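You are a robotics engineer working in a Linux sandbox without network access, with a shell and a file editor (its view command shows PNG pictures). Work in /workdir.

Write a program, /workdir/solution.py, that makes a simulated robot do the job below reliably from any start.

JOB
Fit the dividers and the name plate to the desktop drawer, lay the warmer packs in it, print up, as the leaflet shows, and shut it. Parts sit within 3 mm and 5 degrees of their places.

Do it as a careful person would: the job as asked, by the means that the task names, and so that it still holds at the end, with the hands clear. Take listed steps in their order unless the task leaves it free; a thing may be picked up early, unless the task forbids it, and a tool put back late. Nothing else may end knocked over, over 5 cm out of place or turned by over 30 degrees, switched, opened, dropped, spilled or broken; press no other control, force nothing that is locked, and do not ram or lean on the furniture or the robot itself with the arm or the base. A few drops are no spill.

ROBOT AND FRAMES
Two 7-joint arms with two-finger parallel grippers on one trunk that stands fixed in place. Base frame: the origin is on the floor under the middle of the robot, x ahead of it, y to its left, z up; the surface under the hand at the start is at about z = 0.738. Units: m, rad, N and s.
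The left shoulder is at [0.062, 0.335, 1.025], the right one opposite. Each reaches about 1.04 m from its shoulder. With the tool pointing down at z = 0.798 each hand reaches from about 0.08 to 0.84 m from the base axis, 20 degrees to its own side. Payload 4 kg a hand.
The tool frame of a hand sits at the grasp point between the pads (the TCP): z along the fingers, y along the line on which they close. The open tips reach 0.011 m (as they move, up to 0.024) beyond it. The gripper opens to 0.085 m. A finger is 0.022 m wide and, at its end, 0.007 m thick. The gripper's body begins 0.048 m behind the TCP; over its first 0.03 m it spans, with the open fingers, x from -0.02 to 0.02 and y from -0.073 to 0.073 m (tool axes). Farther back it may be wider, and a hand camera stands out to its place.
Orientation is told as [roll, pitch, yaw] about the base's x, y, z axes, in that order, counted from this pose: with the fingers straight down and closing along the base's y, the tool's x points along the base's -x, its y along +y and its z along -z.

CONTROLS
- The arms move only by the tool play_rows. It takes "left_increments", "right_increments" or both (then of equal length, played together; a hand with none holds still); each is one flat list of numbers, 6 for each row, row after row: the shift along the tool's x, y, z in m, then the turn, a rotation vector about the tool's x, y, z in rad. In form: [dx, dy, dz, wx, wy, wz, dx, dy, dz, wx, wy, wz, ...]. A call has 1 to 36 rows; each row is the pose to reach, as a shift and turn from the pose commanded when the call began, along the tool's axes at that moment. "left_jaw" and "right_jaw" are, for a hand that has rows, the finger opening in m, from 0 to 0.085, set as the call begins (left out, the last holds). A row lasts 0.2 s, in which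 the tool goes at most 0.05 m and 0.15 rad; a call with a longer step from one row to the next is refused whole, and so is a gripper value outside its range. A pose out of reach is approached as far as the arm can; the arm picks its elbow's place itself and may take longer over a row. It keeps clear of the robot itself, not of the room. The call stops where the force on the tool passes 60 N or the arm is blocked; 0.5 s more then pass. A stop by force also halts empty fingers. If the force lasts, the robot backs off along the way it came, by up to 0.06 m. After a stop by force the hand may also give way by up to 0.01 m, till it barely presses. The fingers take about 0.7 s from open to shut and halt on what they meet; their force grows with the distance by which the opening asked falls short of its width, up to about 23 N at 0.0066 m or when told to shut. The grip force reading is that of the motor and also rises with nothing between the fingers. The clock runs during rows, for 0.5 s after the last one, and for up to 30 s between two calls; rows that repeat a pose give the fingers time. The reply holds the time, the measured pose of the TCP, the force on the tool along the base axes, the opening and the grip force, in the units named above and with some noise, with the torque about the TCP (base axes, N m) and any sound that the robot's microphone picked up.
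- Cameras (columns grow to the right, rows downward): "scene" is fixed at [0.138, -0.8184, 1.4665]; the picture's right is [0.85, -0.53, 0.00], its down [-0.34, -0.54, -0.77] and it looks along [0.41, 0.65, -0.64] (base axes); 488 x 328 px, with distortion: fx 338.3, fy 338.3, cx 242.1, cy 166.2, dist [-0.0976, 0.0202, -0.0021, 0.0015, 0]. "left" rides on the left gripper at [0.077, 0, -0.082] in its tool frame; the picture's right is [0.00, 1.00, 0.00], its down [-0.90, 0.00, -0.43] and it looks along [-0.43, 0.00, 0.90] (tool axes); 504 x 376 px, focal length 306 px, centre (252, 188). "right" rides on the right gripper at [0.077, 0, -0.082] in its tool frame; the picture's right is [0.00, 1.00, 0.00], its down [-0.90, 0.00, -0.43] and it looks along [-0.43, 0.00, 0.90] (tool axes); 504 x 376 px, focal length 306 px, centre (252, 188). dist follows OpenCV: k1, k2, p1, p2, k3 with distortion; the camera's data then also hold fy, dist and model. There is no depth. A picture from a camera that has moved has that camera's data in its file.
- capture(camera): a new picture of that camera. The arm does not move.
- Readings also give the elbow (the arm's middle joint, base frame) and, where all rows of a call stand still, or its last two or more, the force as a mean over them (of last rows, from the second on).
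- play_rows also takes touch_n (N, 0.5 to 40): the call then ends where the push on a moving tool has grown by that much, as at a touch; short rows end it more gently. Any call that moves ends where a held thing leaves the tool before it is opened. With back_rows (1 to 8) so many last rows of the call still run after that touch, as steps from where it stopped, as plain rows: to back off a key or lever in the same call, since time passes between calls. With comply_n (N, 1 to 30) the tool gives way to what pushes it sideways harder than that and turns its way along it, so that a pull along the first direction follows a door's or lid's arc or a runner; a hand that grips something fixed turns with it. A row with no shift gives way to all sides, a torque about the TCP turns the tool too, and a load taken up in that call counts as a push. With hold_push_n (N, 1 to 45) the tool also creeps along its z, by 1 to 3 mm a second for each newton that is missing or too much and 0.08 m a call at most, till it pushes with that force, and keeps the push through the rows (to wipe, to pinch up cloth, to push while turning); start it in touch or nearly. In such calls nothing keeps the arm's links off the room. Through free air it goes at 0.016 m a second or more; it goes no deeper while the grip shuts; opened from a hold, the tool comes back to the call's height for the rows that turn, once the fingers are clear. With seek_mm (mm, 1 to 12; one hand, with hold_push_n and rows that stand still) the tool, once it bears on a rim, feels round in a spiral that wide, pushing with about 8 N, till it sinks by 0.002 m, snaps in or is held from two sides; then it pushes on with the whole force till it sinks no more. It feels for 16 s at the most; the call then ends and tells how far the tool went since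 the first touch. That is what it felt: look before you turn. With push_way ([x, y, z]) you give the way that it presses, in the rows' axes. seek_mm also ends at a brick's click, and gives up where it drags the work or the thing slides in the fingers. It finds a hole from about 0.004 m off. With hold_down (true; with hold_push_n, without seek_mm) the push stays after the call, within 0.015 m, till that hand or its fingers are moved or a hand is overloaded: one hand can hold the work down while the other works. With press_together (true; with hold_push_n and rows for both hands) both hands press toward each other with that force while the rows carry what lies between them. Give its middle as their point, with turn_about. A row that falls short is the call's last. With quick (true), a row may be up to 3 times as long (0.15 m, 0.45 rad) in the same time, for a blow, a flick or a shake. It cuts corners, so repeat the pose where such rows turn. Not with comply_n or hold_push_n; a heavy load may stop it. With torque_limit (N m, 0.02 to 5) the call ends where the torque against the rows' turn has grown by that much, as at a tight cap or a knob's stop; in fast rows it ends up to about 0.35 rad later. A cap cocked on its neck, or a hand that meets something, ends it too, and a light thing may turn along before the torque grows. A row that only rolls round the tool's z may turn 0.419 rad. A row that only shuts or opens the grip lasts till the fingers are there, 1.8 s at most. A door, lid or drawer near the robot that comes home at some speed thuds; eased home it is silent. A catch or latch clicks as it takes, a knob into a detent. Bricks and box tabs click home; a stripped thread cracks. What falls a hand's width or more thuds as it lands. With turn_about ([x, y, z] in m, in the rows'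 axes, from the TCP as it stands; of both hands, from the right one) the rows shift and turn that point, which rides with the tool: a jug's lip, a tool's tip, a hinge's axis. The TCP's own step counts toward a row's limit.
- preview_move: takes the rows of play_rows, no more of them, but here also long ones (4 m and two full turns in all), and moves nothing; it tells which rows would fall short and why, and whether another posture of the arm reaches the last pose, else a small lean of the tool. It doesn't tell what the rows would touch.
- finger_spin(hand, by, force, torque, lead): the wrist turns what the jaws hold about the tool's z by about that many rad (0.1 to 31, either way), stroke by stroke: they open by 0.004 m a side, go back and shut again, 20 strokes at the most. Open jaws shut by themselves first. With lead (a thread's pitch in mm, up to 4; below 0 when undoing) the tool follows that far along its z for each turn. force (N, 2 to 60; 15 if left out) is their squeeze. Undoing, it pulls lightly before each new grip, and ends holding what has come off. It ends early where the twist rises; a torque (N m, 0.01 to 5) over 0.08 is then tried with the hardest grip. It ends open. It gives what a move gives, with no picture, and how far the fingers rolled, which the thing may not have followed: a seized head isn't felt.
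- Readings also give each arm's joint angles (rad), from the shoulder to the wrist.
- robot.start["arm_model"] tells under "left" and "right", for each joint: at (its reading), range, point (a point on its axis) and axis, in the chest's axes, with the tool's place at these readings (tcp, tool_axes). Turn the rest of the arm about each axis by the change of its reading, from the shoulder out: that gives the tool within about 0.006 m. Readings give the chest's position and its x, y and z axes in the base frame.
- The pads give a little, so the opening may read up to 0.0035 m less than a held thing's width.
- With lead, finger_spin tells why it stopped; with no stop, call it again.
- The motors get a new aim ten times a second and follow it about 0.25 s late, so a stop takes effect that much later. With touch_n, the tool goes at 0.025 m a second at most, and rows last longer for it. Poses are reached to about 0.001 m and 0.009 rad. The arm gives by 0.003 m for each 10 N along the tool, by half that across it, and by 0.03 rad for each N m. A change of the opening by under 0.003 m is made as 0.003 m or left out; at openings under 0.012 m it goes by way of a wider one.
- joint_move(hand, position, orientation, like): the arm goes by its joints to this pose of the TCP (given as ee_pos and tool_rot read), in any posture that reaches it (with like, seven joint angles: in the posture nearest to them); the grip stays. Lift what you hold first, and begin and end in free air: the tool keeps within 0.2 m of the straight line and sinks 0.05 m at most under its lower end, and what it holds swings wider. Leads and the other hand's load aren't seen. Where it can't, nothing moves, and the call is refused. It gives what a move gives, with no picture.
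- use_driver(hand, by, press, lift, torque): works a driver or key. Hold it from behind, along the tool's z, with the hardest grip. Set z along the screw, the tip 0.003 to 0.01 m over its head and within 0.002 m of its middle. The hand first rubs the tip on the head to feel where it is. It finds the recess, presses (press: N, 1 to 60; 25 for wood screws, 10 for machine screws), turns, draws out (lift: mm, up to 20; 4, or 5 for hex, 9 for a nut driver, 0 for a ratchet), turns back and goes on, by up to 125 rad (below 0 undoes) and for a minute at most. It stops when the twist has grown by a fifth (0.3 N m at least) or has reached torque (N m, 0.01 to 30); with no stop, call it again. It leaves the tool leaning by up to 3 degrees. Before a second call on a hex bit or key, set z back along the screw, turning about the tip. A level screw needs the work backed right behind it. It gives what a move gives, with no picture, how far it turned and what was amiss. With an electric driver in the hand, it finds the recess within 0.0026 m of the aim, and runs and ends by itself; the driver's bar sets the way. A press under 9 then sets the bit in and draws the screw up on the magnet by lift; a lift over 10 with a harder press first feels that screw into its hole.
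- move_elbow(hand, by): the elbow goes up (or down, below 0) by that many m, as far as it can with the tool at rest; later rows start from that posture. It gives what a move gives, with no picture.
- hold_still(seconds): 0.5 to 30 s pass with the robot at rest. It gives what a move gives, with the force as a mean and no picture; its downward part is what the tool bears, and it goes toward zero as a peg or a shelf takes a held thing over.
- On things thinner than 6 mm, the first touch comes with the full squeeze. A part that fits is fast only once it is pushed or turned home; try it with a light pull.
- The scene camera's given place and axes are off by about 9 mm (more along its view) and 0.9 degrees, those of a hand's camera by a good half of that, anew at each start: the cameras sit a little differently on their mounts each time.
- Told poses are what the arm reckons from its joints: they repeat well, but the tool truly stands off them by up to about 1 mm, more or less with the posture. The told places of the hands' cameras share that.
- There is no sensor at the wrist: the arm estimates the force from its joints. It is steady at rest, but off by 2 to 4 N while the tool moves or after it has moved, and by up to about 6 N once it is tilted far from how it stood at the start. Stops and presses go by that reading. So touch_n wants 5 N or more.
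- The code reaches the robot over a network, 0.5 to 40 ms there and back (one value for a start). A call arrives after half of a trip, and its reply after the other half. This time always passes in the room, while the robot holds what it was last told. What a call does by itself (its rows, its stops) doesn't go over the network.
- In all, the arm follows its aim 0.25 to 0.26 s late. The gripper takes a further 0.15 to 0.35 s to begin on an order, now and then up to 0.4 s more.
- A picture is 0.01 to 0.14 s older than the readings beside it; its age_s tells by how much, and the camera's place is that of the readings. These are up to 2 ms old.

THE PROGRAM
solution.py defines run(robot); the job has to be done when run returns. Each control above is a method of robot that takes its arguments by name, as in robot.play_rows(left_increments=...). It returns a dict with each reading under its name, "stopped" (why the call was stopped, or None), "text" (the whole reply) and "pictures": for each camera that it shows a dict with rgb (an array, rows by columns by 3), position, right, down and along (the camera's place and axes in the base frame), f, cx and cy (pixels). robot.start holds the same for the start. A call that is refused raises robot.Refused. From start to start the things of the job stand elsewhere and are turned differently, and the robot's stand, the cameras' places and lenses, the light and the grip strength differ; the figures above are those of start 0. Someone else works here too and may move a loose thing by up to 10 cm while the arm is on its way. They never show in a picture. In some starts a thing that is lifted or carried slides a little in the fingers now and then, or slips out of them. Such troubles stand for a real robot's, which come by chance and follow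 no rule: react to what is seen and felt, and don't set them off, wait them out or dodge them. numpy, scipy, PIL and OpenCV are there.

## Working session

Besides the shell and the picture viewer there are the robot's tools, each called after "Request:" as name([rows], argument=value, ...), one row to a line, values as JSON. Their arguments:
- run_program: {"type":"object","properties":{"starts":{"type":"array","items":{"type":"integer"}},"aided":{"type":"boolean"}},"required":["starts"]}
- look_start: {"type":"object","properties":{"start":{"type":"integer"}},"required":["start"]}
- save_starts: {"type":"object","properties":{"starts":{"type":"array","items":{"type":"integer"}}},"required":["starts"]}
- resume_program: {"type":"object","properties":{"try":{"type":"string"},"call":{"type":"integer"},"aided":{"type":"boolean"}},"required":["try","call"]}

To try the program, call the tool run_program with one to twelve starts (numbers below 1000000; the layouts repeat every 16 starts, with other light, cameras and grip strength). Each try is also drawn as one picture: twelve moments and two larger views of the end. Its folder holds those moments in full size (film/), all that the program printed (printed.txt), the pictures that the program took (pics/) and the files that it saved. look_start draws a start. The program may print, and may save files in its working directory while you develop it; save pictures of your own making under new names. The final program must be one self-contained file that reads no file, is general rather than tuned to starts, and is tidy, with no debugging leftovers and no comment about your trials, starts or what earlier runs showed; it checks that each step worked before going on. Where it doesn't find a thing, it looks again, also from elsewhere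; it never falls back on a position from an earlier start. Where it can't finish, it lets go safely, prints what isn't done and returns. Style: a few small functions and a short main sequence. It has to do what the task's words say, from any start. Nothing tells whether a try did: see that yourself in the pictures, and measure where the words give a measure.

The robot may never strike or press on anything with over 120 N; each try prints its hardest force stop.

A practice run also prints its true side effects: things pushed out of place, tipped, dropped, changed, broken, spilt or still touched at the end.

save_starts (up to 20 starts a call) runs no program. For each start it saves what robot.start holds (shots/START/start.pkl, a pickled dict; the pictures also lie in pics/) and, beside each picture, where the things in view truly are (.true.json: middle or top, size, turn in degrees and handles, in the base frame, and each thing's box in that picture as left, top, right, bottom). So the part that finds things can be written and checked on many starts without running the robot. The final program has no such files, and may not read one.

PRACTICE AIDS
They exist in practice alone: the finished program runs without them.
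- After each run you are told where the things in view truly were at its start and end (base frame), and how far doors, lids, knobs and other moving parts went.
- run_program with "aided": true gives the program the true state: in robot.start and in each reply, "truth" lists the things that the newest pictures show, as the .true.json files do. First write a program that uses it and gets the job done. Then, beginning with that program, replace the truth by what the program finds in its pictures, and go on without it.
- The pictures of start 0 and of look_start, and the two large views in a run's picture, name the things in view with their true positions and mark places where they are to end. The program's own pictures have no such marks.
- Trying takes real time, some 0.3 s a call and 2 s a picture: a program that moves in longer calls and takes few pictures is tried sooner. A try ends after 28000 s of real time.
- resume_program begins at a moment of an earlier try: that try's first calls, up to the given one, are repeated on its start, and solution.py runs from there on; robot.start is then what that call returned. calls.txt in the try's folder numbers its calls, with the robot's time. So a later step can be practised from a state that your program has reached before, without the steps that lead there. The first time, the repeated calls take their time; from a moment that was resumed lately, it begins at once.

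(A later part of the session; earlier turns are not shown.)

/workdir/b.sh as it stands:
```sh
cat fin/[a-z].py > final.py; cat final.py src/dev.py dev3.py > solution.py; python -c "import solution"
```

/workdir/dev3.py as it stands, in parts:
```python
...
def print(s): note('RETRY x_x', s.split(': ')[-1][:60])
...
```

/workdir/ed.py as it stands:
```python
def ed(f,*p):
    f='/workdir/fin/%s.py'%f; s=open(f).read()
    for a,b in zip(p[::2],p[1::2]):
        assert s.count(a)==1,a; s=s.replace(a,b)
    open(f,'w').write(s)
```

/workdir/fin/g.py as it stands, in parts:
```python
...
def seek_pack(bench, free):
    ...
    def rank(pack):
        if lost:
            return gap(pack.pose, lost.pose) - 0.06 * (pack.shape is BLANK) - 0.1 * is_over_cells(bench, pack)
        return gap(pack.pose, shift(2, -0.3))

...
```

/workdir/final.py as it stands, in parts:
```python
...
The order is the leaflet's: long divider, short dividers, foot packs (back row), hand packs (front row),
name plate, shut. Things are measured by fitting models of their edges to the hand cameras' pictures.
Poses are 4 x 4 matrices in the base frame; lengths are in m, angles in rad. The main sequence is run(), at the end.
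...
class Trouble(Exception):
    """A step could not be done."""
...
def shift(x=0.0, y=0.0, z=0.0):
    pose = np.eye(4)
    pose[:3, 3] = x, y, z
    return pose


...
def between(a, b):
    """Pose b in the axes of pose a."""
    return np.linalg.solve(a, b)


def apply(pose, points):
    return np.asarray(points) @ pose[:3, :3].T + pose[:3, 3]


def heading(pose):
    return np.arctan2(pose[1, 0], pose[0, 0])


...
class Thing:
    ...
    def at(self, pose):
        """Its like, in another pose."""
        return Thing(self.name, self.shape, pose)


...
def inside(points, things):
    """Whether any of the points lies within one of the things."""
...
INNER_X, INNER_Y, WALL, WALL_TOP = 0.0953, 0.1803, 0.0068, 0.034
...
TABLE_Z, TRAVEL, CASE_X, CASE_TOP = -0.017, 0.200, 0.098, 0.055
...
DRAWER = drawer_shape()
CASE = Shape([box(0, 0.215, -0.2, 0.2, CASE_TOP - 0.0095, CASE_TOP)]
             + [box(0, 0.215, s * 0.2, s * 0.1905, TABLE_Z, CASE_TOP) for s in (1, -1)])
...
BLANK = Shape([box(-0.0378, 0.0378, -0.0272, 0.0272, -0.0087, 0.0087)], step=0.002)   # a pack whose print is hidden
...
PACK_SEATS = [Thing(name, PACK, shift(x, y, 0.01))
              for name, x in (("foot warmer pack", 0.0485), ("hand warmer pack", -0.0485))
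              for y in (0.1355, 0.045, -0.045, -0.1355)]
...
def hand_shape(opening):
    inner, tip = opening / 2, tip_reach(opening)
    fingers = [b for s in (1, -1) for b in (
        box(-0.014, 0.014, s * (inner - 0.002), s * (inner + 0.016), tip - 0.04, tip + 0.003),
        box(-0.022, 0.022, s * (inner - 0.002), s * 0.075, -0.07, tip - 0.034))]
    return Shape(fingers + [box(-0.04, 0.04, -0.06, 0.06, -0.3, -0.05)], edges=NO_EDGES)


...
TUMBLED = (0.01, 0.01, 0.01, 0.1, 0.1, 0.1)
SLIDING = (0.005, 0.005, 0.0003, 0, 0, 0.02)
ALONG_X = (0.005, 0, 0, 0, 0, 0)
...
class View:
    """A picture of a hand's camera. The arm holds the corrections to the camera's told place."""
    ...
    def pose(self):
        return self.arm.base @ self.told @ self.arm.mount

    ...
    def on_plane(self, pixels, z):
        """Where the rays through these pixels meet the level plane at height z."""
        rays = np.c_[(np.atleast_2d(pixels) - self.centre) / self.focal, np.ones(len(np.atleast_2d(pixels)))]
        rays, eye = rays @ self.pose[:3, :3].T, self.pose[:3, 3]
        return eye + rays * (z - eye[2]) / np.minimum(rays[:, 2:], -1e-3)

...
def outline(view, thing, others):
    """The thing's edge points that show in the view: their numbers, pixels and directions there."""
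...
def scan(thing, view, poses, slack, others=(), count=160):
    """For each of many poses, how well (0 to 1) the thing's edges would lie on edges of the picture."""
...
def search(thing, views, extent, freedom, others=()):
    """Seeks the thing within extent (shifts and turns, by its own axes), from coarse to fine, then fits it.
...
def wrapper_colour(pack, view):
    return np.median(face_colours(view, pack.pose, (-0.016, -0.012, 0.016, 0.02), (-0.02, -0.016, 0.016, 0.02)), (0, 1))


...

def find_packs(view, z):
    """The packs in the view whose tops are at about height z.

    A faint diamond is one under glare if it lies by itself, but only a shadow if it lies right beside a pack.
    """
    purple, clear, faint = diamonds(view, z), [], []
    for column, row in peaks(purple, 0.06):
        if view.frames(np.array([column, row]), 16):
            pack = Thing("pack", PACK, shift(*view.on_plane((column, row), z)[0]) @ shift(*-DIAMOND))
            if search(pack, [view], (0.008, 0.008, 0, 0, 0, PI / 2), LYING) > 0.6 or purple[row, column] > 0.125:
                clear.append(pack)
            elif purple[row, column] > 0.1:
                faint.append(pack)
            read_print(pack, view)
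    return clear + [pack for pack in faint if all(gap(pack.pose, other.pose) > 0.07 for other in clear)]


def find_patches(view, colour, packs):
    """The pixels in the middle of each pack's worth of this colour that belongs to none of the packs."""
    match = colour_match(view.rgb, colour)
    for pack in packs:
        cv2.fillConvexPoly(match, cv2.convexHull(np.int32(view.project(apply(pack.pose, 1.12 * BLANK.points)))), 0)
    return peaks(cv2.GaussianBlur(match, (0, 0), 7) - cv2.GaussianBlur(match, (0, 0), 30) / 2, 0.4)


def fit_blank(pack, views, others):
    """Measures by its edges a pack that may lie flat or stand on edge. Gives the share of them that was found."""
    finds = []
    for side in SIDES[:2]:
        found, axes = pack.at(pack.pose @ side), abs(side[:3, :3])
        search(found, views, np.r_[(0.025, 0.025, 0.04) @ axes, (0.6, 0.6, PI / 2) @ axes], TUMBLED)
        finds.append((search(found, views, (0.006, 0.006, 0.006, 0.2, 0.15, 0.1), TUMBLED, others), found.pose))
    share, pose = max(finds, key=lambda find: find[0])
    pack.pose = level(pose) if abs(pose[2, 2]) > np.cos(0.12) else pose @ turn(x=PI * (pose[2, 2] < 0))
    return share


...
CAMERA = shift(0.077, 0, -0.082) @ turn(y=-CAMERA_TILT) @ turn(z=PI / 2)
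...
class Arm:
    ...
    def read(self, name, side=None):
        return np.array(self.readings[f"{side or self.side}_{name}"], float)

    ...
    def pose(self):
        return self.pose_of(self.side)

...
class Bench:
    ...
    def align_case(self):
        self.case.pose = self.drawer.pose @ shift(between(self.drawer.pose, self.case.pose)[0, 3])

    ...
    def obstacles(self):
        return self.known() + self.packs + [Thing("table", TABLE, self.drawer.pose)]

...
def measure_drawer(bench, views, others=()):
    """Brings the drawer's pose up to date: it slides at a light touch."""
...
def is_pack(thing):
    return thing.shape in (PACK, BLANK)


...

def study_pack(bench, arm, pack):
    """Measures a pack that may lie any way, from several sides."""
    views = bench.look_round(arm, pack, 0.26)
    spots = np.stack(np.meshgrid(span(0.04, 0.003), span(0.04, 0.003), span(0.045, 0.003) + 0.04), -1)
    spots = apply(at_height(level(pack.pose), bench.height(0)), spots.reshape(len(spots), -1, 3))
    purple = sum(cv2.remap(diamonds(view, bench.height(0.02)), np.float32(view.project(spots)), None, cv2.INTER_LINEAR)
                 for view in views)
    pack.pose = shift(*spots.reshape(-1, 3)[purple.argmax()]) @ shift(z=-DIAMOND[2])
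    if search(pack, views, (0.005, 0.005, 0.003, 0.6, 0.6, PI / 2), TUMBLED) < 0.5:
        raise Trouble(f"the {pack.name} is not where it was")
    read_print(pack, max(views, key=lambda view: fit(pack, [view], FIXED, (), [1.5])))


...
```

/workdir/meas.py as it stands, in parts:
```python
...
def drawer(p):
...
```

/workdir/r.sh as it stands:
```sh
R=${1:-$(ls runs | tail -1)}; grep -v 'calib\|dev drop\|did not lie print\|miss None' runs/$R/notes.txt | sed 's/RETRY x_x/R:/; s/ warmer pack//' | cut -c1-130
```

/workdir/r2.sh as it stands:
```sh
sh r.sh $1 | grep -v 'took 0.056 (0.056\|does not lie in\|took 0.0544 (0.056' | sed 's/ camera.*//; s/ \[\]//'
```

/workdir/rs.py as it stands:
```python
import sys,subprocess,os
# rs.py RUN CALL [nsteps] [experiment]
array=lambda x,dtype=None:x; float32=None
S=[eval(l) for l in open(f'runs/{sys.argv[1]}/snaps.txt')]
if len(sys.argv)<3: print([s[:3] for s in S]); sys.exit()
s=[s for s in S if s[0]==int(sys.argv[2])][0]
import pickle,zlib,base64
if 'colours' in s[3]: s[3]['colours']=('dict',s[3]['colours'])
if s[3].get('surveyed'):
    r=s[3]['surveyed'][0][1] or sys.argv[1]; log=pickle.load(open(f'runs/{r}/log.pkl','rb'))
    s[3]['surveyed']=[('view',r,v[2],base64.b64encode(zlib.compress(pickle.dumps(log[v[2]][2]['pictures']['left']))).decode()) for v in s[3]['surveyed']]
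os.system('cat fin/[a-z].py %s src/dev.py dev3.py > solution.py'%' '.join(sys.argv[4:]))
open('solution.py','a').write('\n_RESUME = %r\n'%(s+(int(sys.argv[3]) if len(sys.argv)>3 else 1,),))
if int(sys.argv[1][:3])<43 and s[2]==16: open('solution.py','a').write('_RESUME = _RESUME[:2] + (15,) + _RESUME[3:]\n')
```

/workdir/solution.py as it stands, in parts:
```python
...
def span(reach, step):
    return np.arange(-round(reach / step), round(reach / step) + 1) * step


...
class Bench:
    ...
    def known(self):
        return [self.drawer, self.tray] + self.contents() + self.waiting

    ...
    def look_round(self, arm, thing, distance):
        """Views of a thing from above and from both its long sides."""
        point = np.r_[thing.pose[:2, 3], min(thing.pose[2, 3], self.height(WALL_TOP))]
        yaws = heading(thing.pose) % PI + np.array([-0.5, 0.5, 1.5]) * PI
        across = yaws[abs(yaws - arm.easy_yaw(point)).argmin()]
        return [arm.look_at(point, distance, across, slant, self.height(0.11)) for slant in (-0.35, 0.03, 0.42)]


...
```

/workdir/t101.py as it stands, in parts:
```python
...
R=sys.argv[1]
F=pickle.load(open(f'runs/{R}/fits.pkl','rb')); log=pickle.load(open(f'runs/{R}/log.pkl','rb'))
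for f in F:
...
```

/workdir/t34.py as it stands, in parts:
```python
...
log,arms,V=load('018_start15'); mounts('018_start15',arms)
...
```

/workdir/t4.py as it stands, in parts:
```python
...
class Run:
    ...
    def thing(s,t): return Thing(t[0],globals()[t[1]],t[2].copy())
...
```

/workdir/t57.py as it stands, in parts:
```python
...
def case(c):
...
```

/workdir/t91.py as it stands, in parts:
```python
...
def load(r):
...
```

Request:
resume_program(try="075_start71", call=314)

```text
start 71: the program ran to its end; ended at 1209 s after 353 calls; force stops 0; side effects: none; picture: runs/078_start71/film.png
truly, at the start (base frame, m): long divider middle [0.586, 0.401, 0.766], turned 11.0 degrees; short divider middle [0.501, 0.42, 0.766], turned 11.0 degrees; short divider middle [0.495, 0.455, 0.766], turned 11.0 degrees; short divider middle [0.489, 0.489, 0.766], turned 11.0 degrees; name plate middle [0.639, 0.502, 0.768], turned -79.0 degrees; foot warmer pack middle [0.504, -0.173, 0.76], turned -82.0 degrees; foot warmer pack middle [0.604, -0.251, 0.76], turned -83.0 degrees; foot warmer pack middle [0.696, -0.243, 0.76], turned 98.0 degrees; foot warmer pack middle [0.779, -0.146, 0.76], turned -81.0 degrees; hand warmer pack middle [0.513, -0.26, 0.76], turned -89.0 degrees; hand warmer pack middle [0.596, -0.164, 0.76], turned 93.0 degrees; hand warmer pack middle [0.687, -0.155, 0.76], turned -88.0 degrees; hand warmer pack middle [0.787, -0.234, 0.76], turned -87.0 degrees; desktop drawer middle [0.555, 0.117, 0.771], slid to 0.1762 (shut 0.0, open 0.2); warmer tray middle [0.646, -0.203, 0.749], turned -85.0 degrees; divider tray middle [0.575, 0.459, 0.753], turned -79.0 degrees
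truly, at the end (base frame, m): long divider middle [0.567, 0.119, 0.777], turned -84.0 degrees; short divider middle [0.558, 0.208, 0.777], turned 6.0 degrees; short divider middle [0.567, 0.119, 0.777], turned 6.0 degrees; short divider middle [0.576, 0.029, 0.777], turned 6.0 degrees; name plate middle [0.639, 0.502, 0.768], turned -80.0 degrees; foot warmer pack middle [0.611, 0.169, 0.771], turned -84.0 degrees; foot warmer pack middle [0.73, -0.013, 0.826], turned 179.0 degrees; foot warmer pack middle [0.621, 0.067, 0.771], turned 95.0 degrees; foot warmer pack middle [0.601, 0.259, 0.771], turned -85.0 degrees; hand warmer pack middle [0.518, -0.295, 0.76], turned -84.0 degrees; hand warmer pack middle [0.592, -0.211, 0.76], turned 86.0 degrees; hand warmer pack middle [0.684, -0.177, 0.76], turned -83.0 degrees; hand warmer pack middle [0.79, -0.247, 0.76], turned -82.0 degrees; divider tray middle [0.575, 0.46, 0.753], turned -80.0 degrees; warmer tray middle [0.646, -0.229, 0.749], turned -80.0 degrees; desktop drawer middle [0.532, 0.115, 0.771], slid to 0.1992 (shut 0.0, open 0.2)
truly, parts that move: desktop drawer slides from 0 (shut) to 200 (open) mm: 176.2 at the start, 176.2 to 200 on the way, 199.2 at the end
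```

```bash
cd /workdir && sh r2.sh
```

```text
11 blank foot 0.8944 (27.3 -212 8.35) tilt 36
16 toppled
31 blank foot 0.8558 (26.8 -213 -0.337) tilt 9
36 drag foot (-18.1 -237 -0.337)
51 blank foot 0.8919 (4.87 -223 -5.78) tilt 0
56 drag foot (-24.4 -248 -5.78)
71 blank foot 0.8845 (-5.81 -231 -5.54) tilt 0
76 drag foot (-64.9 -250 -5.54)
92 blank foot 0.8605 (-51 -242 -5.63) tilt 0
101 took 0.0544 (0.0559) 0.0574 lean 28
108 turned lean 69
126 studied (151 -144 67.2) tilt 2
133 took 0.056 (0.0559) 0.07 lean 23
139 R: the foot does not go into its cell.
159 studied (151 -145 66.9) tilt 1
166 took 0.056 (0.0559) 0.07 lean 23
172 R: the foot does not go into its cell.
193 studied (151 -146 66.7) tilt 2
200 took 0.056 (0.0559) 0.07 lean 23
206 R: the foot does not go into its cell.
228 studied (151 -146 67) tilt 3
235 took 0.056 (0.0559) 0.07 lean 23
241 R: the foot does not go into its cell.
262 studied (151 -147 66.7) tilt 1
269 took 0.056 (0.0559) 0.07 lean 23
275 R: the foot does not go into its cell.
296 studied (150 -148 66.5) tilt 1
303 took 0.056 (0.0559) 0.07 lean 23
309 R: the foot does not go into its cell.
329 studied (149 -147 66.1) tilt 1
336 took 0.056 (0.0559) 0.07 lean 23
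342 R: the foot does not go into its cell.
354 R: lay a foot, lay a foot warmer pack, lay a hand w
```

```bash
cd /workdir && sed -i 's/is_over_cells/is_over_unit/g' fin/*.py && python - <<'E'
from ed import ed
ed('g', '- 0.1 * is_over_unit(bench, pack)', '- is_over_unit(bench, pack)',
'            elif lost:\n', '            elif lost or is_over_unit(bench, pack):\n',
'''        raise Trouble(f"the {pack.name} does not go into its cell")''', '''        bench.loose = seat.at(grasp.seat)               # the next look is for what lies there
        raise Trouble(f"the {pack.name} does not go into its cell")''')
ed('e', '''    return is_pack(thing) and abs(between(bench.drawer.pose, thing.pose)[1, 3]) < INNER_Y''', '''    return abs(between(bench.drawer.pose, thing.pose)[1, 3]) < INNER_Y''',
'''            if grasp and (is_over_unit(bench, thing) or grasp.opening > grasp.width + 0.01):''',
'''            if grasp and (grasp.opening > grasp.width + 0.01 or is_pack(thing) and is_over_unit(bench, thing)):''')
ed('z', 'ATTEMPTS = 12 ', 'ATTEMPTS = 20 ')
E
sh b.sh; python rs.py 078_start71 | cut -c1-330
```

```text
[(0, 'step', 9), (15, 'let_go', 9), (20, 'step', 9), (35, 'let_go', 9), (40, 'step', 9), (55, 'let_go', 9), (60, 'step', 9), (75, 'let_go', 9), (80, 'step', 9), (107, 'let_go', 9), (113, 'step', 9), (138, 'let_go', 9), (148, 'step', 9), (171, 'let_go', 9), (182, 'step', 9), (205, 'let_go', 9), (217, 'step', 9), (240, 'let_go', 9
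```

```bash
cd /workdir && ls runs/057_start79 runs/057_start79/pics | head -14; cat runs/057_start79/pics/*right.json | head -c 600; ls runs/*/log.pkl | wc -l; ls -d runs/*/pics | wc -l
```

```text
169
186ls: cannot access 'runs/057_start79': No such file or directory
ls: cannot access 'runs/057_start79/pics': No such file or directory
cat: 'runs/057_start79/pics/*right.json': No such file or directory
```

```bash
cd /workdir && python - <<'E'
from PIL import Image
import glob
ims=[Image.open(glob.glob(f'shots/{s}/pics/*scene.png')[0]).resize((366,246)) for s in range(16)]
W=Image.new('RGB',(366*4,246*4))
for i,m in enumerate(ims): W.paste(m,(366*(i%4),246*(i//4)))
W.save('my/d3.png')
E
```

```text
(no output)
```

View /workdir/my/d3.png

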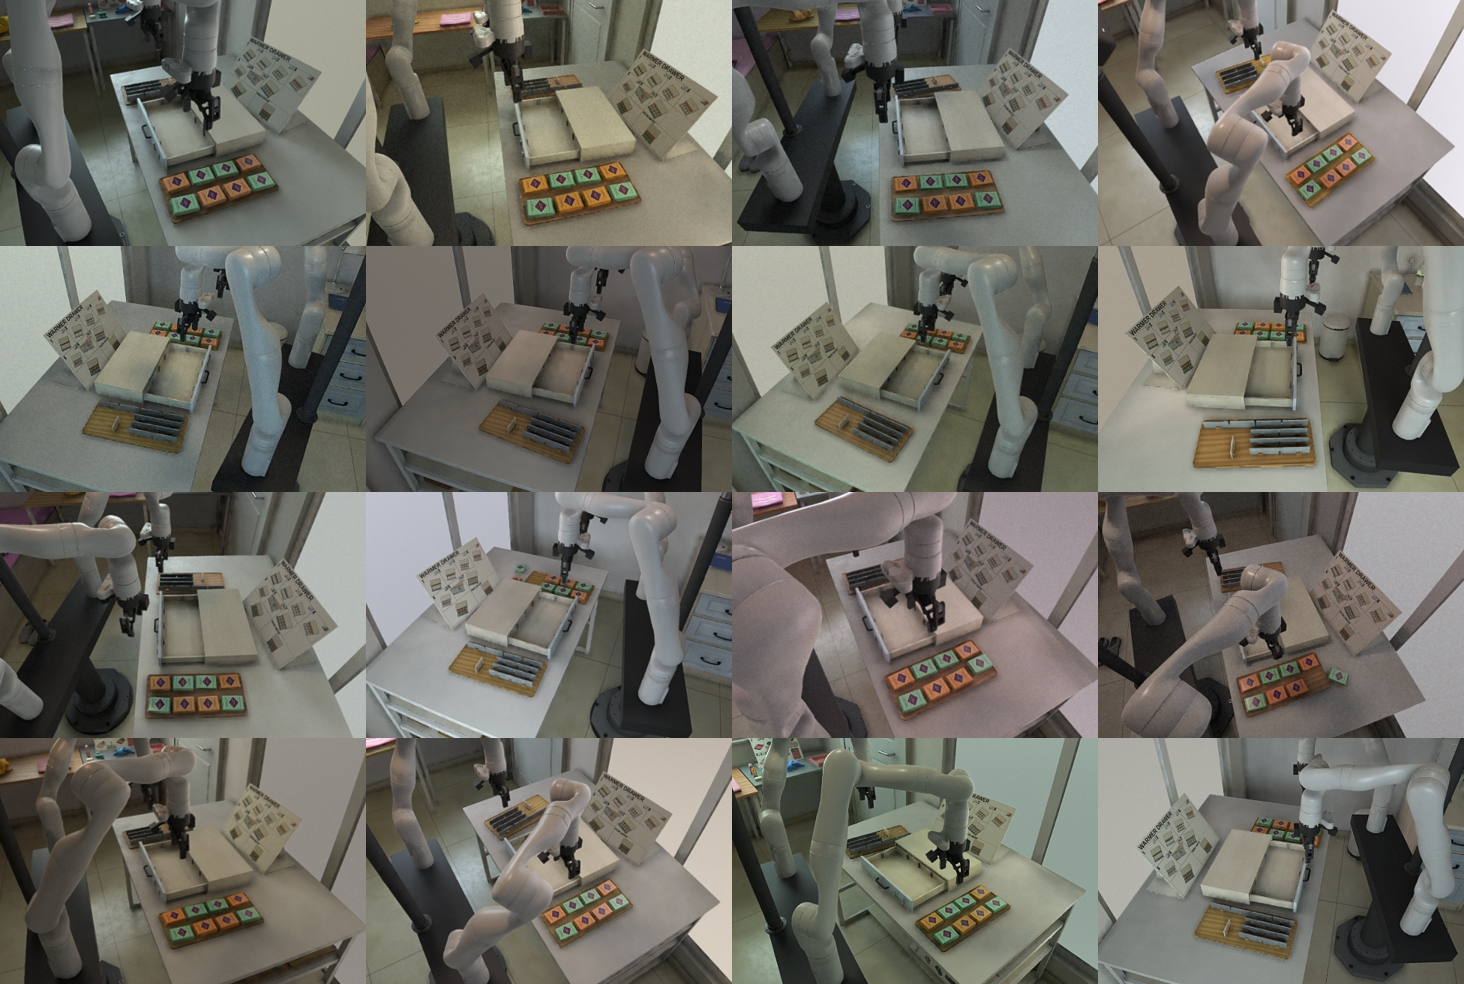

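```bash
cd /workdir && cat > t102.py <<'E'
import pickle,numpy as np,sys,glob,os
exec(open('final.py').read())
from PIL import Image
from multiprocessing import Pool
class A: base=np.eye(4)
def one(R):
    try: F=pickle.load(open(f'runs/{R}/fits.pkl','rb')); log=pickle.load(open(f'runs/{R}/log.pkl','rb'))
    except Exception: return 0,[]
    out=[]; cols={}; done=set(); D=None
    for f in F:
        if f['before'][0]=='drawer' and f['share']>0.6: D=f['after']
        if f['by']=='find_packs' and f['views'][0][0] not in done and D is not None:
            c,told,mount=f['views'][0]; done.add(c)
            if len(done) not in (1,4,6,8): continue
            a=A(); a.mount=mount; pic=log[c][2]['pictures']['right']
            v=View(pic,a,{}); v.told=told; v.hands={'right':Thing('hand',hand_shape(0.085),told@np.linalg.inv(CAMERA))}
            packs=find_packs(v,D[2,3]+0.012)
            for p in packs: cols.setdefault(p.name,[]).append(wrapper_colour(p,v))
            for n in cols:
                for px in find_patches(v,np.median(cols[n],0),packs+[s.at(D@s.pose) for s in PACK_SEATS]):
                    w=apply(np.linalg.inv(D),v.on_plane(px,D[2,3]+0.025)[0])
                    im=np.pad(np.array(pic['rgb']),((40,40),(40,40),(0,0)))[px[1]:px[1]+80,px[0]:px[0]+80].copy()
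                    cv2.circle(im,(40,40),2,(255,0,0),-1); cv2.putText(im,'%d %d'%(w[0]*100,w[1]*100),(1,10),0,0.4,(255,255,0))
                    out.append(im)
    return sum(k in (1,4,6,8) for k in range(1,len(done)+1)),out
Rs=[p.split('/')[1] for p in sorted(glob.glob('runs/0[3-5]*/fits.pkl'))]
with Pool(2) as P: res=P.map(one,Rs)
ims=[i for r in res for i in r[1]]; print(len(Rs),sum(r[0] for r in res),'views',len(ims),'patches')
ims=ims[:160]; ims+= [np.zeros((80,80,3),np.uint8)]*(-len(ims)%16)
Image.fromarray(np.vstack([np.hstack(ims[i:i+16]) for i in range(0,len(ims),16)])).save('my/d4.png')
E
sh b.sh; OMP_NUM_THREADS=1 timeout 550 python t102.py
```

```text
73 168 views 52 patches
```

View /workdir/my/d4.png

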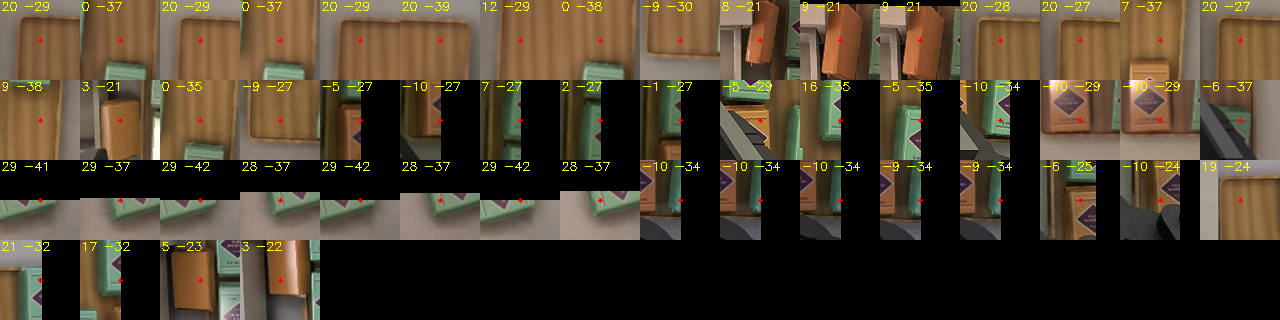

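```bash
cd /workdir && cat > t103.py <<'E'
import pickle,numpy as np,sys,glob,os
exec(open('final.py').read())
from PIL import Image
from multiprocessing import Pool
class A: base=np.eye(4)
def mk(log,c,told,mount):
    a=A(); a.mount=mount; pic=log[c][2]['pictures']['right']
    v=View(pic,a,{}); v.told=told; v.hands={'right':Thing('hand',hand_shape(0.085),told@np.linalg.inv(CAMERA))}; v.raw=np.array(pic['rgb']); return v
def one(R):
    F=pickle.load(open(f'runs/{R}/fits.pkl','rb')); log=pickle.load(open(f'runs/{R}/log.pkl','rb'))
    out=[]; done=set(); D=None; rng=np.random.default_rng(0); last=-99
    for f in F:
        if f['before'][0]=='drawer' and f['share']>0.6: D=f['after']
        if f['by'] in('study_pack','fit_blank') and len(f['views'])==3 and f['views'][0][0]>last+60 and D is not None:
            c=between(D,f['after'])[:3,3]
            if c[1]>-0.24: continue
            last=f['views'][0][0]
            vs=[mk(log,*v) for v in f['views']]; v=vs[1]
            r,g,b=np.moveaxis(cv2.blur(v.rgb,(5,5)),2,0)
            wood=np.uint8((r>1.15*g)&(g>1.15*b)); wood=cv2.erode(wood,np.ones((61,61)),borderValue=0)
            P=np.argwhere(wood)[:,::-1]
            if not len(P): continue
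            for d in ((1,1),(1,-1),(-1,1),(-1,-1)):
                px=P[(P@d).argmax()]
                if np.linalg.norm(px-v.centre)>170: continue
                p=Thing('p',BLANK,shift(*v.on_plane(px,D[2,3]+0.025)[0]))
                s=fit_blank(p,vs,[Thing('d',DRAWER,D),Thing('c',CASE,D@shift(CASE_X))])
                sc=np.mean([scan(p,w,p.pose[None],0)[0] for w in vs])
                im=v.raw.copy()
                for u in outline(v,p,[])[1]: im[int(u[1]),int(u[0])]=(0,255,255)
                im=np.pad(im,((80,80),(80,80),(0,0)))[px[1]:px[1]+160,px[0]:px[0]+160].copy()
                cv2.putText(im,'%.2f %.2f z%d t%d'%(s,sc,between(D,p.pose)[2,3]*1e3,np.degrees(np.arccos(min(1,p.pose[2,2])))),(1,12),0,0.45,(255,255,0)); out.append((s,im))
    return out
with Pool(2) as P: res=P.map(one,['074_start74','076_start77','072_start67','078_start71','068_start67','065_start88'])
ims=[i for s,i in sorted((x for r in res for x in r),key=lambda x:-x[0])]; print(len(ims))
ims=ims[:27]; ims+= [np.zeros((160,160,3),np.uint8)]*(-len(ims)%9)
Image.fromarray(np.vstack([np.hstack(ims[i:i+9]) for i in range(0,len(ims),9)])).save('my/d4.png')
E
OMP_NUM_THREADS=1 timeout 570 python t103.py
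```

```text
81
```

View /workdir/my/d4.png

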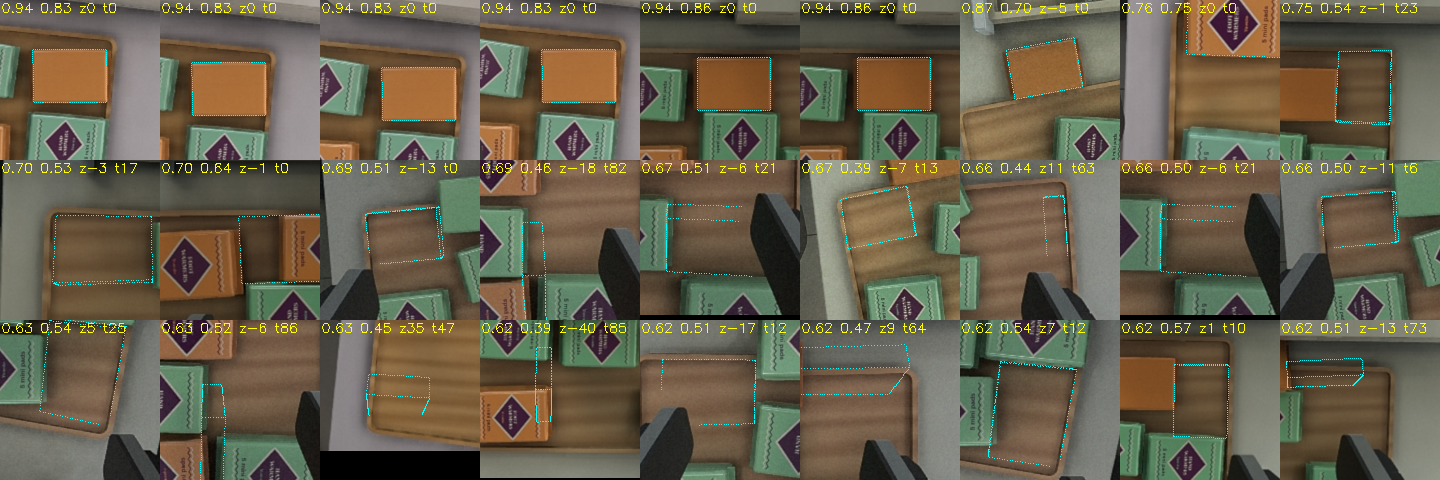

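```bash
cd /workdir && python - <<'E'
from ed import ed
ed('g', '''    """Measures by its edges a pack of which only the colour was seen. Tells whether there is one."""
    views, middle = bench.look_round(arm, pack, 0.3), span(0.006, 0.003)
    if fit_blank(pack, views, bench.known() + bench.packs) < 0.6:
''', '''    """Measures by its edges a pack of which only the colour was seen. Tells whether there is one.

    Away from the unit nearly all its edges have to show, for the tray's wood can have a like colour.
    """
    views, middle = bench.look_round(arm, pack, 0.3), span(0.006, 0.003)
    enough = 0.6 if is_over_unit(bench, pack, 0.055) else 0.78
    if fit_blank(pack, views, bench.known() + bench.packs) < enough:
''')
ed('e', '''def is_over_unit(bench, thing):
    return abs(between(bench.drawer.pose, thing.pose)[1, 3]) < INNER_Y''', '''def is_over_unit(bench, thing, margin=0.0):
    return abs(between(bench.drawer.pose, thing.pose)[1, 3]) < INNER_Y + margin''')
E
cat cfg.py; sh b.sh; python rs.py 078_start71 113 6 ex12.py cfg.py; echo '_dropped.add(9)' >> solution.py; python -c "import solution"
```

```text
_TILT=0.1; _ONLY={7,8,9,10,11,12,13,14}; _RISE=0; _FRAC=(0.15,0.7); _SEED=12
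```

Request:
resume_program(try="078_start71", call=427)

```text
start 71: the program ran to its end; ended at 1805 s after 525 calls; force stops 0; side effects: none; picture: runs/079_start71/film.png
truly, at the start (base frame, m): long divider middle [0.586, 0.401, 0.766], turned 11.0 degrees; short divider middle [0.501, 0.42, 0.766], turned 11.0 degrees; short divider middle [0.495, 0.455, 0.766], turned 11.0 degrees; short divider middle [0.489, 0.489, 0.766], turned 11.0 degrees; name plate middle [0.639, 0.502, 0.768], turned -79.0 degrees; foot warmer pack middle [0.504, -0.173, 0.76], turned -82.0 degrees; foot warmer pack middle [0.604, -0.251, 0.76], turned -83.0 degrees; foot warmer pack middle [0.696, -0.243, 0.76], turned 98.0 degrees; foot warmer pack middle [0.779, -0.146, 0.76], turned -81.0 degrees; hand warmer pack middle [0.513, -0.26, 0.76], turned -89.0 degrees; hand warmer pack middle [0.596, -0.164, 0.76], turned 93.0 degrees; hand warmer pack middle [0.687, -0.155, 0.76], turned -88.0 degrees; hand warmer pack middle [0.787, -0.234, 0.76], turned -87.0 degrees; desktop drawer middle [0.555, 0.117, 0.771], slid to 0.1762 (shut 0.0, open 0.2); warmer tray middle [0.646, -0.203, 0.749], turned -85.0 degrees; divider tray middle [0.575, 0.459, 0.753], turned -79.0 degrees
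truly, at the end (base frame, m): long divider middle [0.559, 0.126, 0.777], turned -90.0 degrees; short divider middle [0.559, 0.215, 0.777], turned 0.0 degrees; short divider middle [0.559, 0.125, 0.777], turned 0.0 degrees; short divider middle [0.559, 0.035, 0.777], turned 0.0 degrees; name plate middle [0.639, 0.502, 0.768], turned -80.0 degrees; foot warmer pack middle [0.608, 0.171, 0.771], turned -90.0 degrees; foot warmer pack middle [0.603, -0.01, 0.771], turned -178.0 degrees; foot warmer pack middle [0.609, 0.079, 0.771], turned 90.0 degrees; foot warmer pack middle [0.607, 0.262, 0.771], turned -90.0 degrees; hand warmer pack middle [0.518, -0.295, 0.76], turned -84.0 degrees; hand warmer pack middle [0.592, -0.211, 0.76], turned 86.0 degrees; hand warmer pack middle [0.684, -0.177, 0.76], turned -83.0 degrees; hand warmer pack middle [0.79, -0.247, 0.76], turned -82.0 degrees; divider tray middle [0.575, 0.46, 0.753], turned -80.0 degrees; warmer tray middle [0.646, -0.229, 0.749], turned -80.0 degrees; desktop drawer middle [0.524, 0.125, 0.771], slid to 0.1858 (shut 0.0, open 0.2)
truly, parts that move: desktop drawer slides from 0 (shut) to 200 (open) mm: 176.2 at the start, 176.2 to 200 on the way, 185.8 at the end
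```

```bash
cd /workdir && sh r2.sh
```

```text
12 blank foot 0.8571 (155 -63.7 64.2) tilt 0
19 took 0.0544 (0.0559) 0.0684 lean 52
26 turned lean 60
40 studied (159 -143 66.9) tilt 1
47 took 0.056 (0.0573) 0.07 lean 14
53 R: the foot does not go into its cell.
75 studied (45.1 -55.7 10.6) tilt 1
80 drag foot (48.4 -44.9 10.6)
84 miss 0.002956
95 studied (48.2 -46.7 10.8) tilt 1
102 drag foot (48.4 -45 10.8)
106 miss 0.001616
116 studied (157 -144 66.6) tilt 2
123 took 0.056 (0.057) 0.07 lean 31
125 DROP travel 0.6
141 blank foot 0.9358 (34 -134 10.7) tilt 0
146 drag foot (26 -134 10.7)
161 blank foot 0.9292 (32.5 -134 8.72) tilt 0
166 drag foot (40.5 -134 8.72)
182 blank foot 0.9284 (34.8 -135 11) tilt 0
187 drag foot (42.8 -135 11)
202 blank foot 0.9617 (40.4 -135 10.8) tilt 0
207 drag foot (48.4 -135 10.8)
222 blank foot 0.9038 (42.6 -135 11.2) tilt 0
227 drag foot (50.5 -134 11.2)
244 blank foot 0.9024 (46.2 -135 10.7) tilt 0
249 drag foot (38.2 -135 10.7)
266 blank foot 0.8774 (45.2 -135 10.9) tilt 0
271 drag foot (53.2 -134 10.9)
302 blank foot 0.8782 (13.4 -141 -20.3) tilt 85
307 toppled
325 blank foot 0.8919 (9.6 -130 10.5) tilt 0
334 R: the right hand does not get to [ 0.59  -0.038  0.801].
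352 blank foot 0.9074 (9.32 -130 10.6) tilt 0
361 R: the right hand does not get to [ 0.59  -0.037  0.802].
379 blank foot 0.8665 (8.58 -130 11.5) tilt 0
388 R: the right hand does not get to [ 0.59  -0.038  0.802].
404 blank foot 0.879 (9.74 -130 10.3) tilt 0
413 R: the right hand does not get to [ 0.59  -0.037  0.801].
427 R: the right hand does not get to [0.411 0.103 0.818].
442 R: the right hand does not get to [0.411 0.103 0.818].
457 R: the right hand does not get to [0.411 0.103 0.818].
491 blank foot 0.8425 (30.1 -131 11.1) tilt 0
491 R: the fingers cannot get at the foot.
502 blank foot 0.9318 (-8.55 -137 -6.97) tilt 82
502 R: the fingers cannot get at the foot.
513 blank foot 0.8886 (30.6 -131 10.7) tilt 0
513 R: the fingers cannot get at the foot.
524 blank foot 0.9492 (-9 -131 -5.87) tilt 80
524 R: the fingers cannot get at the foot.
526 R: lay a foot, lay a hand warmer pack, lay a hand w
```

```bash
cd /workdir && python - <<'E'
import pickle,numpy as np
exec(open('final.py').read())
F=pickle.load(open('runs/079_start71/fits.pkl','rb'))
last=None
for f in F:
    if f['by']=='measure_drawer' and f['kind']=='search': print(f['at'],round(f['share'],2),f['after'][:2,3].round(4),round(np.degrees(heading(f['after'])),1),end=' | ')
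print()
log=pickle.load(open('runs/079_start71/log.pkl','rb'))
for i,e in enumerate(log):
    r=e[2]
    if 'right_ft_force' in r and (np.linalg.norm(r['right_ft_force'][:2])>9 or 'block' in str(r.get('stopped'))): print(i,r['right_ee_pos'],r['right_ft_force'],str(r['stopped'])[30:90])
E
python lg.py 079_start71 p 137,257,277,293,321,509
```

```text
4 0.89 [0.5663 0.1185] 5.6 | 32 0.89 [0.5661 0.1186] 5.6 | 67 0.9 [0.5668 0.1184] 5.6 | 84 0.93 [0.5672 0.1185] 5.6 | 87 0.92 [0.5673 0.1183] 5.6 | 106 0.9 [0.5671 0.1191] 5.6 | 133 0.91 [0.5674 0.1187] 5.6 | 153 0.92 [0.5668 0.1187] 5.6 | 173 0.88 [0.5675 0.1186] 5.6 | 194 0.92 [0.5676 0.1188] 5.6 | 214 0.93 [0.5682 0.1187] 5.6 | 236 0.73 [0.5732 0.1194] 5.6 | 257 0.92 [0.5688 0.1187] 5.6 | 280 0.92 [0.5687 0.1189] 5.6 | 293 0.92 [0.5664 0.1186] 5.6 | 317 0.42 [0.5537 0.1191] 5.1 | 344 0.43 [0.5506 0.1186] 5.3 | 371 0.42 [0.5531 0.1186] 5.2 | 396 0.44 [0.5532 0.1185] 5.2 | 422 0.45 [0.5536 0.1195] 5.1 | 437 0.45 [0.5535 0.1191] 5.1 | 452 0.41 [0.5536 0.1189] 5.6 | 466 0.41 [0.5549 0.1196] 5.4 | 482 0.38 [0.5577 0.1187] 5.3 | 494 0.41 [0.5612 0.1196] 5.3 | 505 0.39 [0.5602 0.1194] 5.6 | 516 0.41 [0.5637 0.1185] 5.3 | 
305 [0.5617, -0.0154, 0.8017] [17.9, 11.8, 4.7] 
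426 [0.4101, 0.1037, 0.8234] [-8.4, -7.1, 31.9] 
441 [0.409, 0.1042, 0.8233] [-8.9, -3.8, 31.8] 
456 [0.4093, 0.1037, 0.8231] [-8.8, -4.6, 28.8] 
```

View /workdir/my/d1.png

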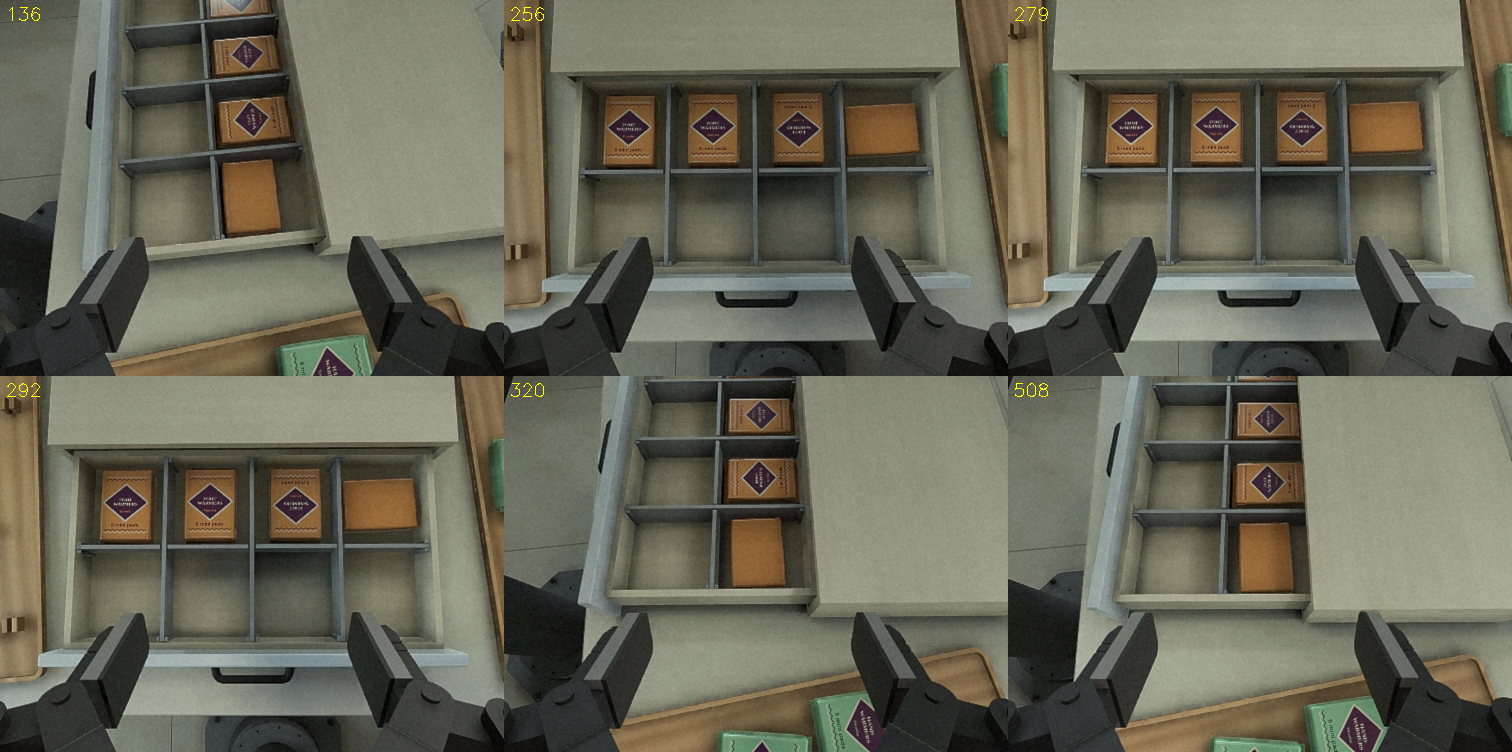

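```bash
cd /workdir && python - <<'E'
from ed import ed
ed('b', '''        finds.append((search(found, views, (0.006, 0.006, 0.006, 0.2, 0.15, 0.1), TUMBLED, others), found.pose))
''', '''        share = search(found, views, (0.006, 0.006, 0.006, 0.2, 0.15, 0.1), TUMBLED, others)
        finds.append((0 if inside(apply(found.pose, BLANK.points * (0.8, 0.75, 0.3)), others) else share, found.pose))
''')
ed('g', 'fit_blank(pack, views, bench.known() + bench.packs)', 'fit_blank(pack, views, bench.obstacles())')
ed('e', '0.015, hold_push_n=6)', '0.015, hold_push_n=6, touch_n=11)')
ed('d', '''    """Brings the drawer's pose up to date: it slides at a light touch."""''', '''    """Brings the drawer's pose up to date: it slides at a light touch. Tells whether it was found."""''',
'''        bench.drawer.pose = (kept, slid)[np.argmax(shares)].pose
''', '''        bench.drawer.pose = (kept, slid)[np.argmax(shares)].pose
    return max(shares) > 0.5


def follow_unit(bench, view):
    """Finds the drawer and its case again after the whole unit has been shifted."""
    moved = bench.drawer.at(bench.drawer.pose)
    if search(moved, [view], (0.1, 0.1, 0, 0, 0, 0.3), SLIDING, [bench.case]) < 0.55:
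        raise Trouble("the drawer is not where it was")
    bench.drawer.pose, bench.case.pose = moved.pose, moved.pose @ between(bench.drawer.pose, bench.case.pose)
    search(bench.case, [view], (0.05, 0, 0, 0, 0, 0), ALONG_X)
''',
'''    measure_drawer(bench, [view], others)
    bench.align_case()''', '''    if not measure_drawer(bench, [view], others):
        follow_unit(bench, view)
    bench.align_case()''')
E
python - <<'E'
import pickle,glob,numpy as np
lo=[]
for p in sorted(glob.glob('/workdir/runs/0[4-7]*/fits.pkl')):
    F=pickle.load(open(p,'rb'))
    for a,b,c in zip(F,F[1:],F[2:]):
        if a['by']==b['by']=='measure_drawer' and c['by']=='look_over' and '079' not in p:
            op=(np.linalg.inv(a['after'])@c['after'])[0,3]+0.102
            lo.append((round(max(a['share'],b['share']-0.05),2),p[14:25],a['at'],round(op,3)))
print(len(lo),sorted(lo)[:14])
E
```

```text
579 [(0.75, '042_start53', 275, np.float64(0.001)), (0.79, '043_start68', 243, np.float64(0.2)), (0.8, '062_start74', 3, np.float64(0.2)), (0.8, '062_start74', 33, np.float64(0.2)), (0.81, '040_start75', 40, np.float64(0.2)), (0.81, '042_start64', 41, np.float64(0.2)), (0.81, '043_start68', 241, np.float64(0.2)), (0.81, '076_start77', 512, np.float64(0.2)), (0.82, '040_start77', 42, np.float64(0.201)), (0.82, '040_start77', 230, np.float64(0.2)), (0.82, '076_start77', 137, np.float64(0.2)), (0.82, '076_start77', 255, np.float64(0.2)), (0.83, '042_start58', 41, np.float64(0.201)), (0.83, '043_start68', 327, np.float64(0.2))]
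```

```bash
cd /workdir && sh b.sh; python rs.py 079_start71 | grep -o "(3[01][0-9], 'step', 10)"
```

```text
(313, 'step', 10)
```

```bash
cd /workdir && python rs.py 079_start71 313 9; python -c "import solution"
```

```text
(no output)
```

Request:
resume_program(try="079_start71", call=740)

```text
start 71: the program ran to its end; ended at 2362 s after 438 calls; force stops 0; side effects: none; picture: runs/080_start71/film.png
truly, at the start (base frame, m): long divider middle [0.586, 0.401, 0.766], turned 11.0 degrees; short divider middle [0.501, 0.42, 0.766], turned 11.0 degrees; short divider middle [0.495, 0.455, 0.766], turned 11.0 degrees; short divider middle [0.489, 0.489, 0.766], turned 11.0 degrees; name plate middle [0.639, 0.502, 0.768], turned -79.0 degrees; foot warmer pack middle [0.504, -0.173, 0.76], turned -82.0 degrees; foot warmer pack middle [0.604, -0.251, 0.76], turned -83.0 degrees; foot warmer pack middle [0.696, -0.243, 0.76], turned 98.0 degrees; foot warmer pack middle [0.779, -0.146, 0.76], turned -81.0 degrees; hand warmer pack middle [0.513, -0.26, 0.76], turned -89.0 degrees; hand warmer pack middle [0.596, -0.164, 0.76], turned 93.0 degrees; hand warmer pack middle [0.687, -0.155, 0.76], turned -88.0 degrees; hand warmer pack middle [0.787, -0.234, 0.76], turned -87.0 degrees; desktop drawer middle [0.555, 0.117, 0.771], slid to 0.1762 (shut 0.0, open 0.2); warmer tray middle [0.646, -0.203, 0.749], turned -85.0 degrees; divider tray middle [0.575, 0.459, 0.753], turned -79.0 degrees
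truly, at the end (base frame, m): long divider middle [0.745, 0.126, 0.777], turned -90.0 degrees; short divider middle [0.745, 0.215, 0.777], turned 0.0 degrees; short divider middle [0.745, 0.125, 0.777], turned 0.0 degrees; short divider middle [0.745, 0.035, 0.777], turned 0.0 degrees; name plate middle [0.628, 0.006, 0.788], turned 90.0 degrees; foot warmer pack middle [0.794, 0.171, 0.771], turned -90.0 degrees; foot warmer pack middle [0.793, -0.009, 0.771], turned 90.0 degrees; foot warmer pack middle [0.795, 0.079, 0.771], turned 90.0 degrees; hand warmer pack middle [0.696, -0.01, 0.771], turned -90.0 degrees; hand warmer pack middle [0.697, 0.081, 0.771], turned 90.0 degrees; hand warmer pack middle [0.697, 0.171, 0.771], turned -90.0 degrees; divider tray middle [0.572, 0.461, 0.753], turned -80.0 degrees; warmer tray middle [0.646, -0.229, 0.749], turned -80.0 degrees
truly, parts that move: desktop drawer slides from 0 (shut) to 200 (open) mm: 176.2 at the start, -0 to 200 on the way, 0 at the end
```

```bash
cd /workdir && sh r2.sh
```

```text
12 blank foot 0.9257 (42.7 -135 11.1) tilt 0
17 drag foot (50.7 -135 11.1)
33 blank foot 0.8825 (49.9 -135 9.92) tilt 0
38 drag foot (41.9 -135 9.92)
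54 blank foot 0.8897 (49.4 -135 11.2) tilt 0
59 drag foot (41.4 -135 11.2)
74 blank foot 0.8507 (51.7 -135 10.2) tilt 0
79 drag foot (43.7 -135 10.2)
94 blank foot 0.8906 (49.5 -135 9.33) tilt 0
109 turned lean 77
126 studied (154 -141 66.6) tilt 3
133 took 0.056 (0.0559) 0.07 lean 14
146 miss 0.00116
156 took 0.056 (0.0559) 0.07 lean 11
170 miss 0.0009041
180 took 0.056 (0.0559) 0.07 lean 0
194 miss 0.0002494
204 took 0.056 (0.0559) 0.07 lean 0
218 miss 0.0006089
228 took 0.056 (0.0559) 0.07 lean 0
242 miss 0.0009181
261 took 0.003 (0.003) 0.017 lean 0
265 R: it slipped out of the fingers.
288 FALLEN name plate [54.1 343.9 -9.0 -1220.3 -1191.4 1191.5]
296 took 0.06 (0.0599) 0.074 lean 0
306 R: it slipped out of the fingers.
325 FALLEN name plate [-69.2 215.2 3.5 886.0 -1373.1 -882.3]
330 drag name (-85.2 215 3.52)
330 R: the fingers cannot get at the name plate.
353 FALLEN name plate [-78.4 217.7 -7.3 1413.4 -943.6 -1276.7]
361 took 0.036 (0.0363) 0.05 lean 2
379 took 0.003 (0.0033) 0.017 lean 28
401 miss 0.001169
401 miss 0.0007015
401 miss 0.001879
401 miss 0.0009562
401 miss 0.0009228
401 miss 0.0001075
401 miss 0.0005745
401 miss 0.0007866
```

```bash
cd /workdir && cat > dr.py <<'E'
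import pickle,sys,numpy as np
for R in sys.argv[1:]:
  log=pickle.load(open(f'runs/{R}/log.pkl','rb'))
  for i,e in enumerate(log):
    if isinstance(e[1],dict) and 'hold_push_n' in e[1]:
        s='right' if 'right_increments' in e[1] else 'left'
        print(i,'asked',round(np.linalg.norm(e[1][s+'_increments'][-6:-3])*1e3),'went',(1e3*np.subtract(e[2][s+'_ee_pos'],log[i-1][2][s+'_ee_pos'])).round(),e[2][s+'_ft_force'],str(e[2]['stopped'])[:60])
E
python dr.py 080_start71
```

```text
15 asked 7 went [7. 1. 0.] [-0.2, 1.5, 6.0] None
36 asked 9 went [-8. -3. -0.] [0.9, -1.4, 6.3] None
57 asked 9 went [-9. -2. -0.] [0.9, -0.9, 6.4] None
77 asked 8 went [-8. -1.  0.] [0.3, -2.1, 5.3] None
328 asked 16 went [-13.   0.  -1.] [2.9, 1.3, 5.4] None
```

```bash
cd /workdir && for r in runs/040_*; do echo -n "$(basename $r) "; python rs.py $(basename $r) 2>/dev/null | grep -o "([0-9]*, 'step', [57])" | tr '\n' ' '; echo; done
```

```text
040_start67 (141, 'step', 5) (180, 'step', 7) 
040_start68 (140, 'step', 5) (178, 'step', 7) 
040_start69 (141, 'step', 5) (179, 'step', 7) 
040_start70 (143, 'step', 5) (181, 'step', 7) 
040_start71 (141, 'step', 5) (179, 'step', 7) 
040_start72 (216, 'step', 5) (255, 'step', 7) 
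040_start73 (143, 'step', 5) (181, 'step', 7) 
040_start74 (125, 'step', 5) (163, 'step', 7) 
040_start75 (140, 'step', 5) (179, 'step', 7) 
040_start76 (142, 'step', 5) (180, 'step', 7) 
040_start77 (142, 'step', 5) (180, 'step', 7) 
040_start78 (140, 'step', 5) (179, 'step', 7) 
```

```bash
cd /workdir && echo "_TILT=0.08; _ONLY={7,8,9,10,11,12,13,14,15}; _RISE=0; _FRAC=(0.15,0.75); _SEED=13" > cfg.py; python rs.py 040_start73 181 12 ex12.py cfg.py; python -c "import solution"
```

```text
(no output)
```

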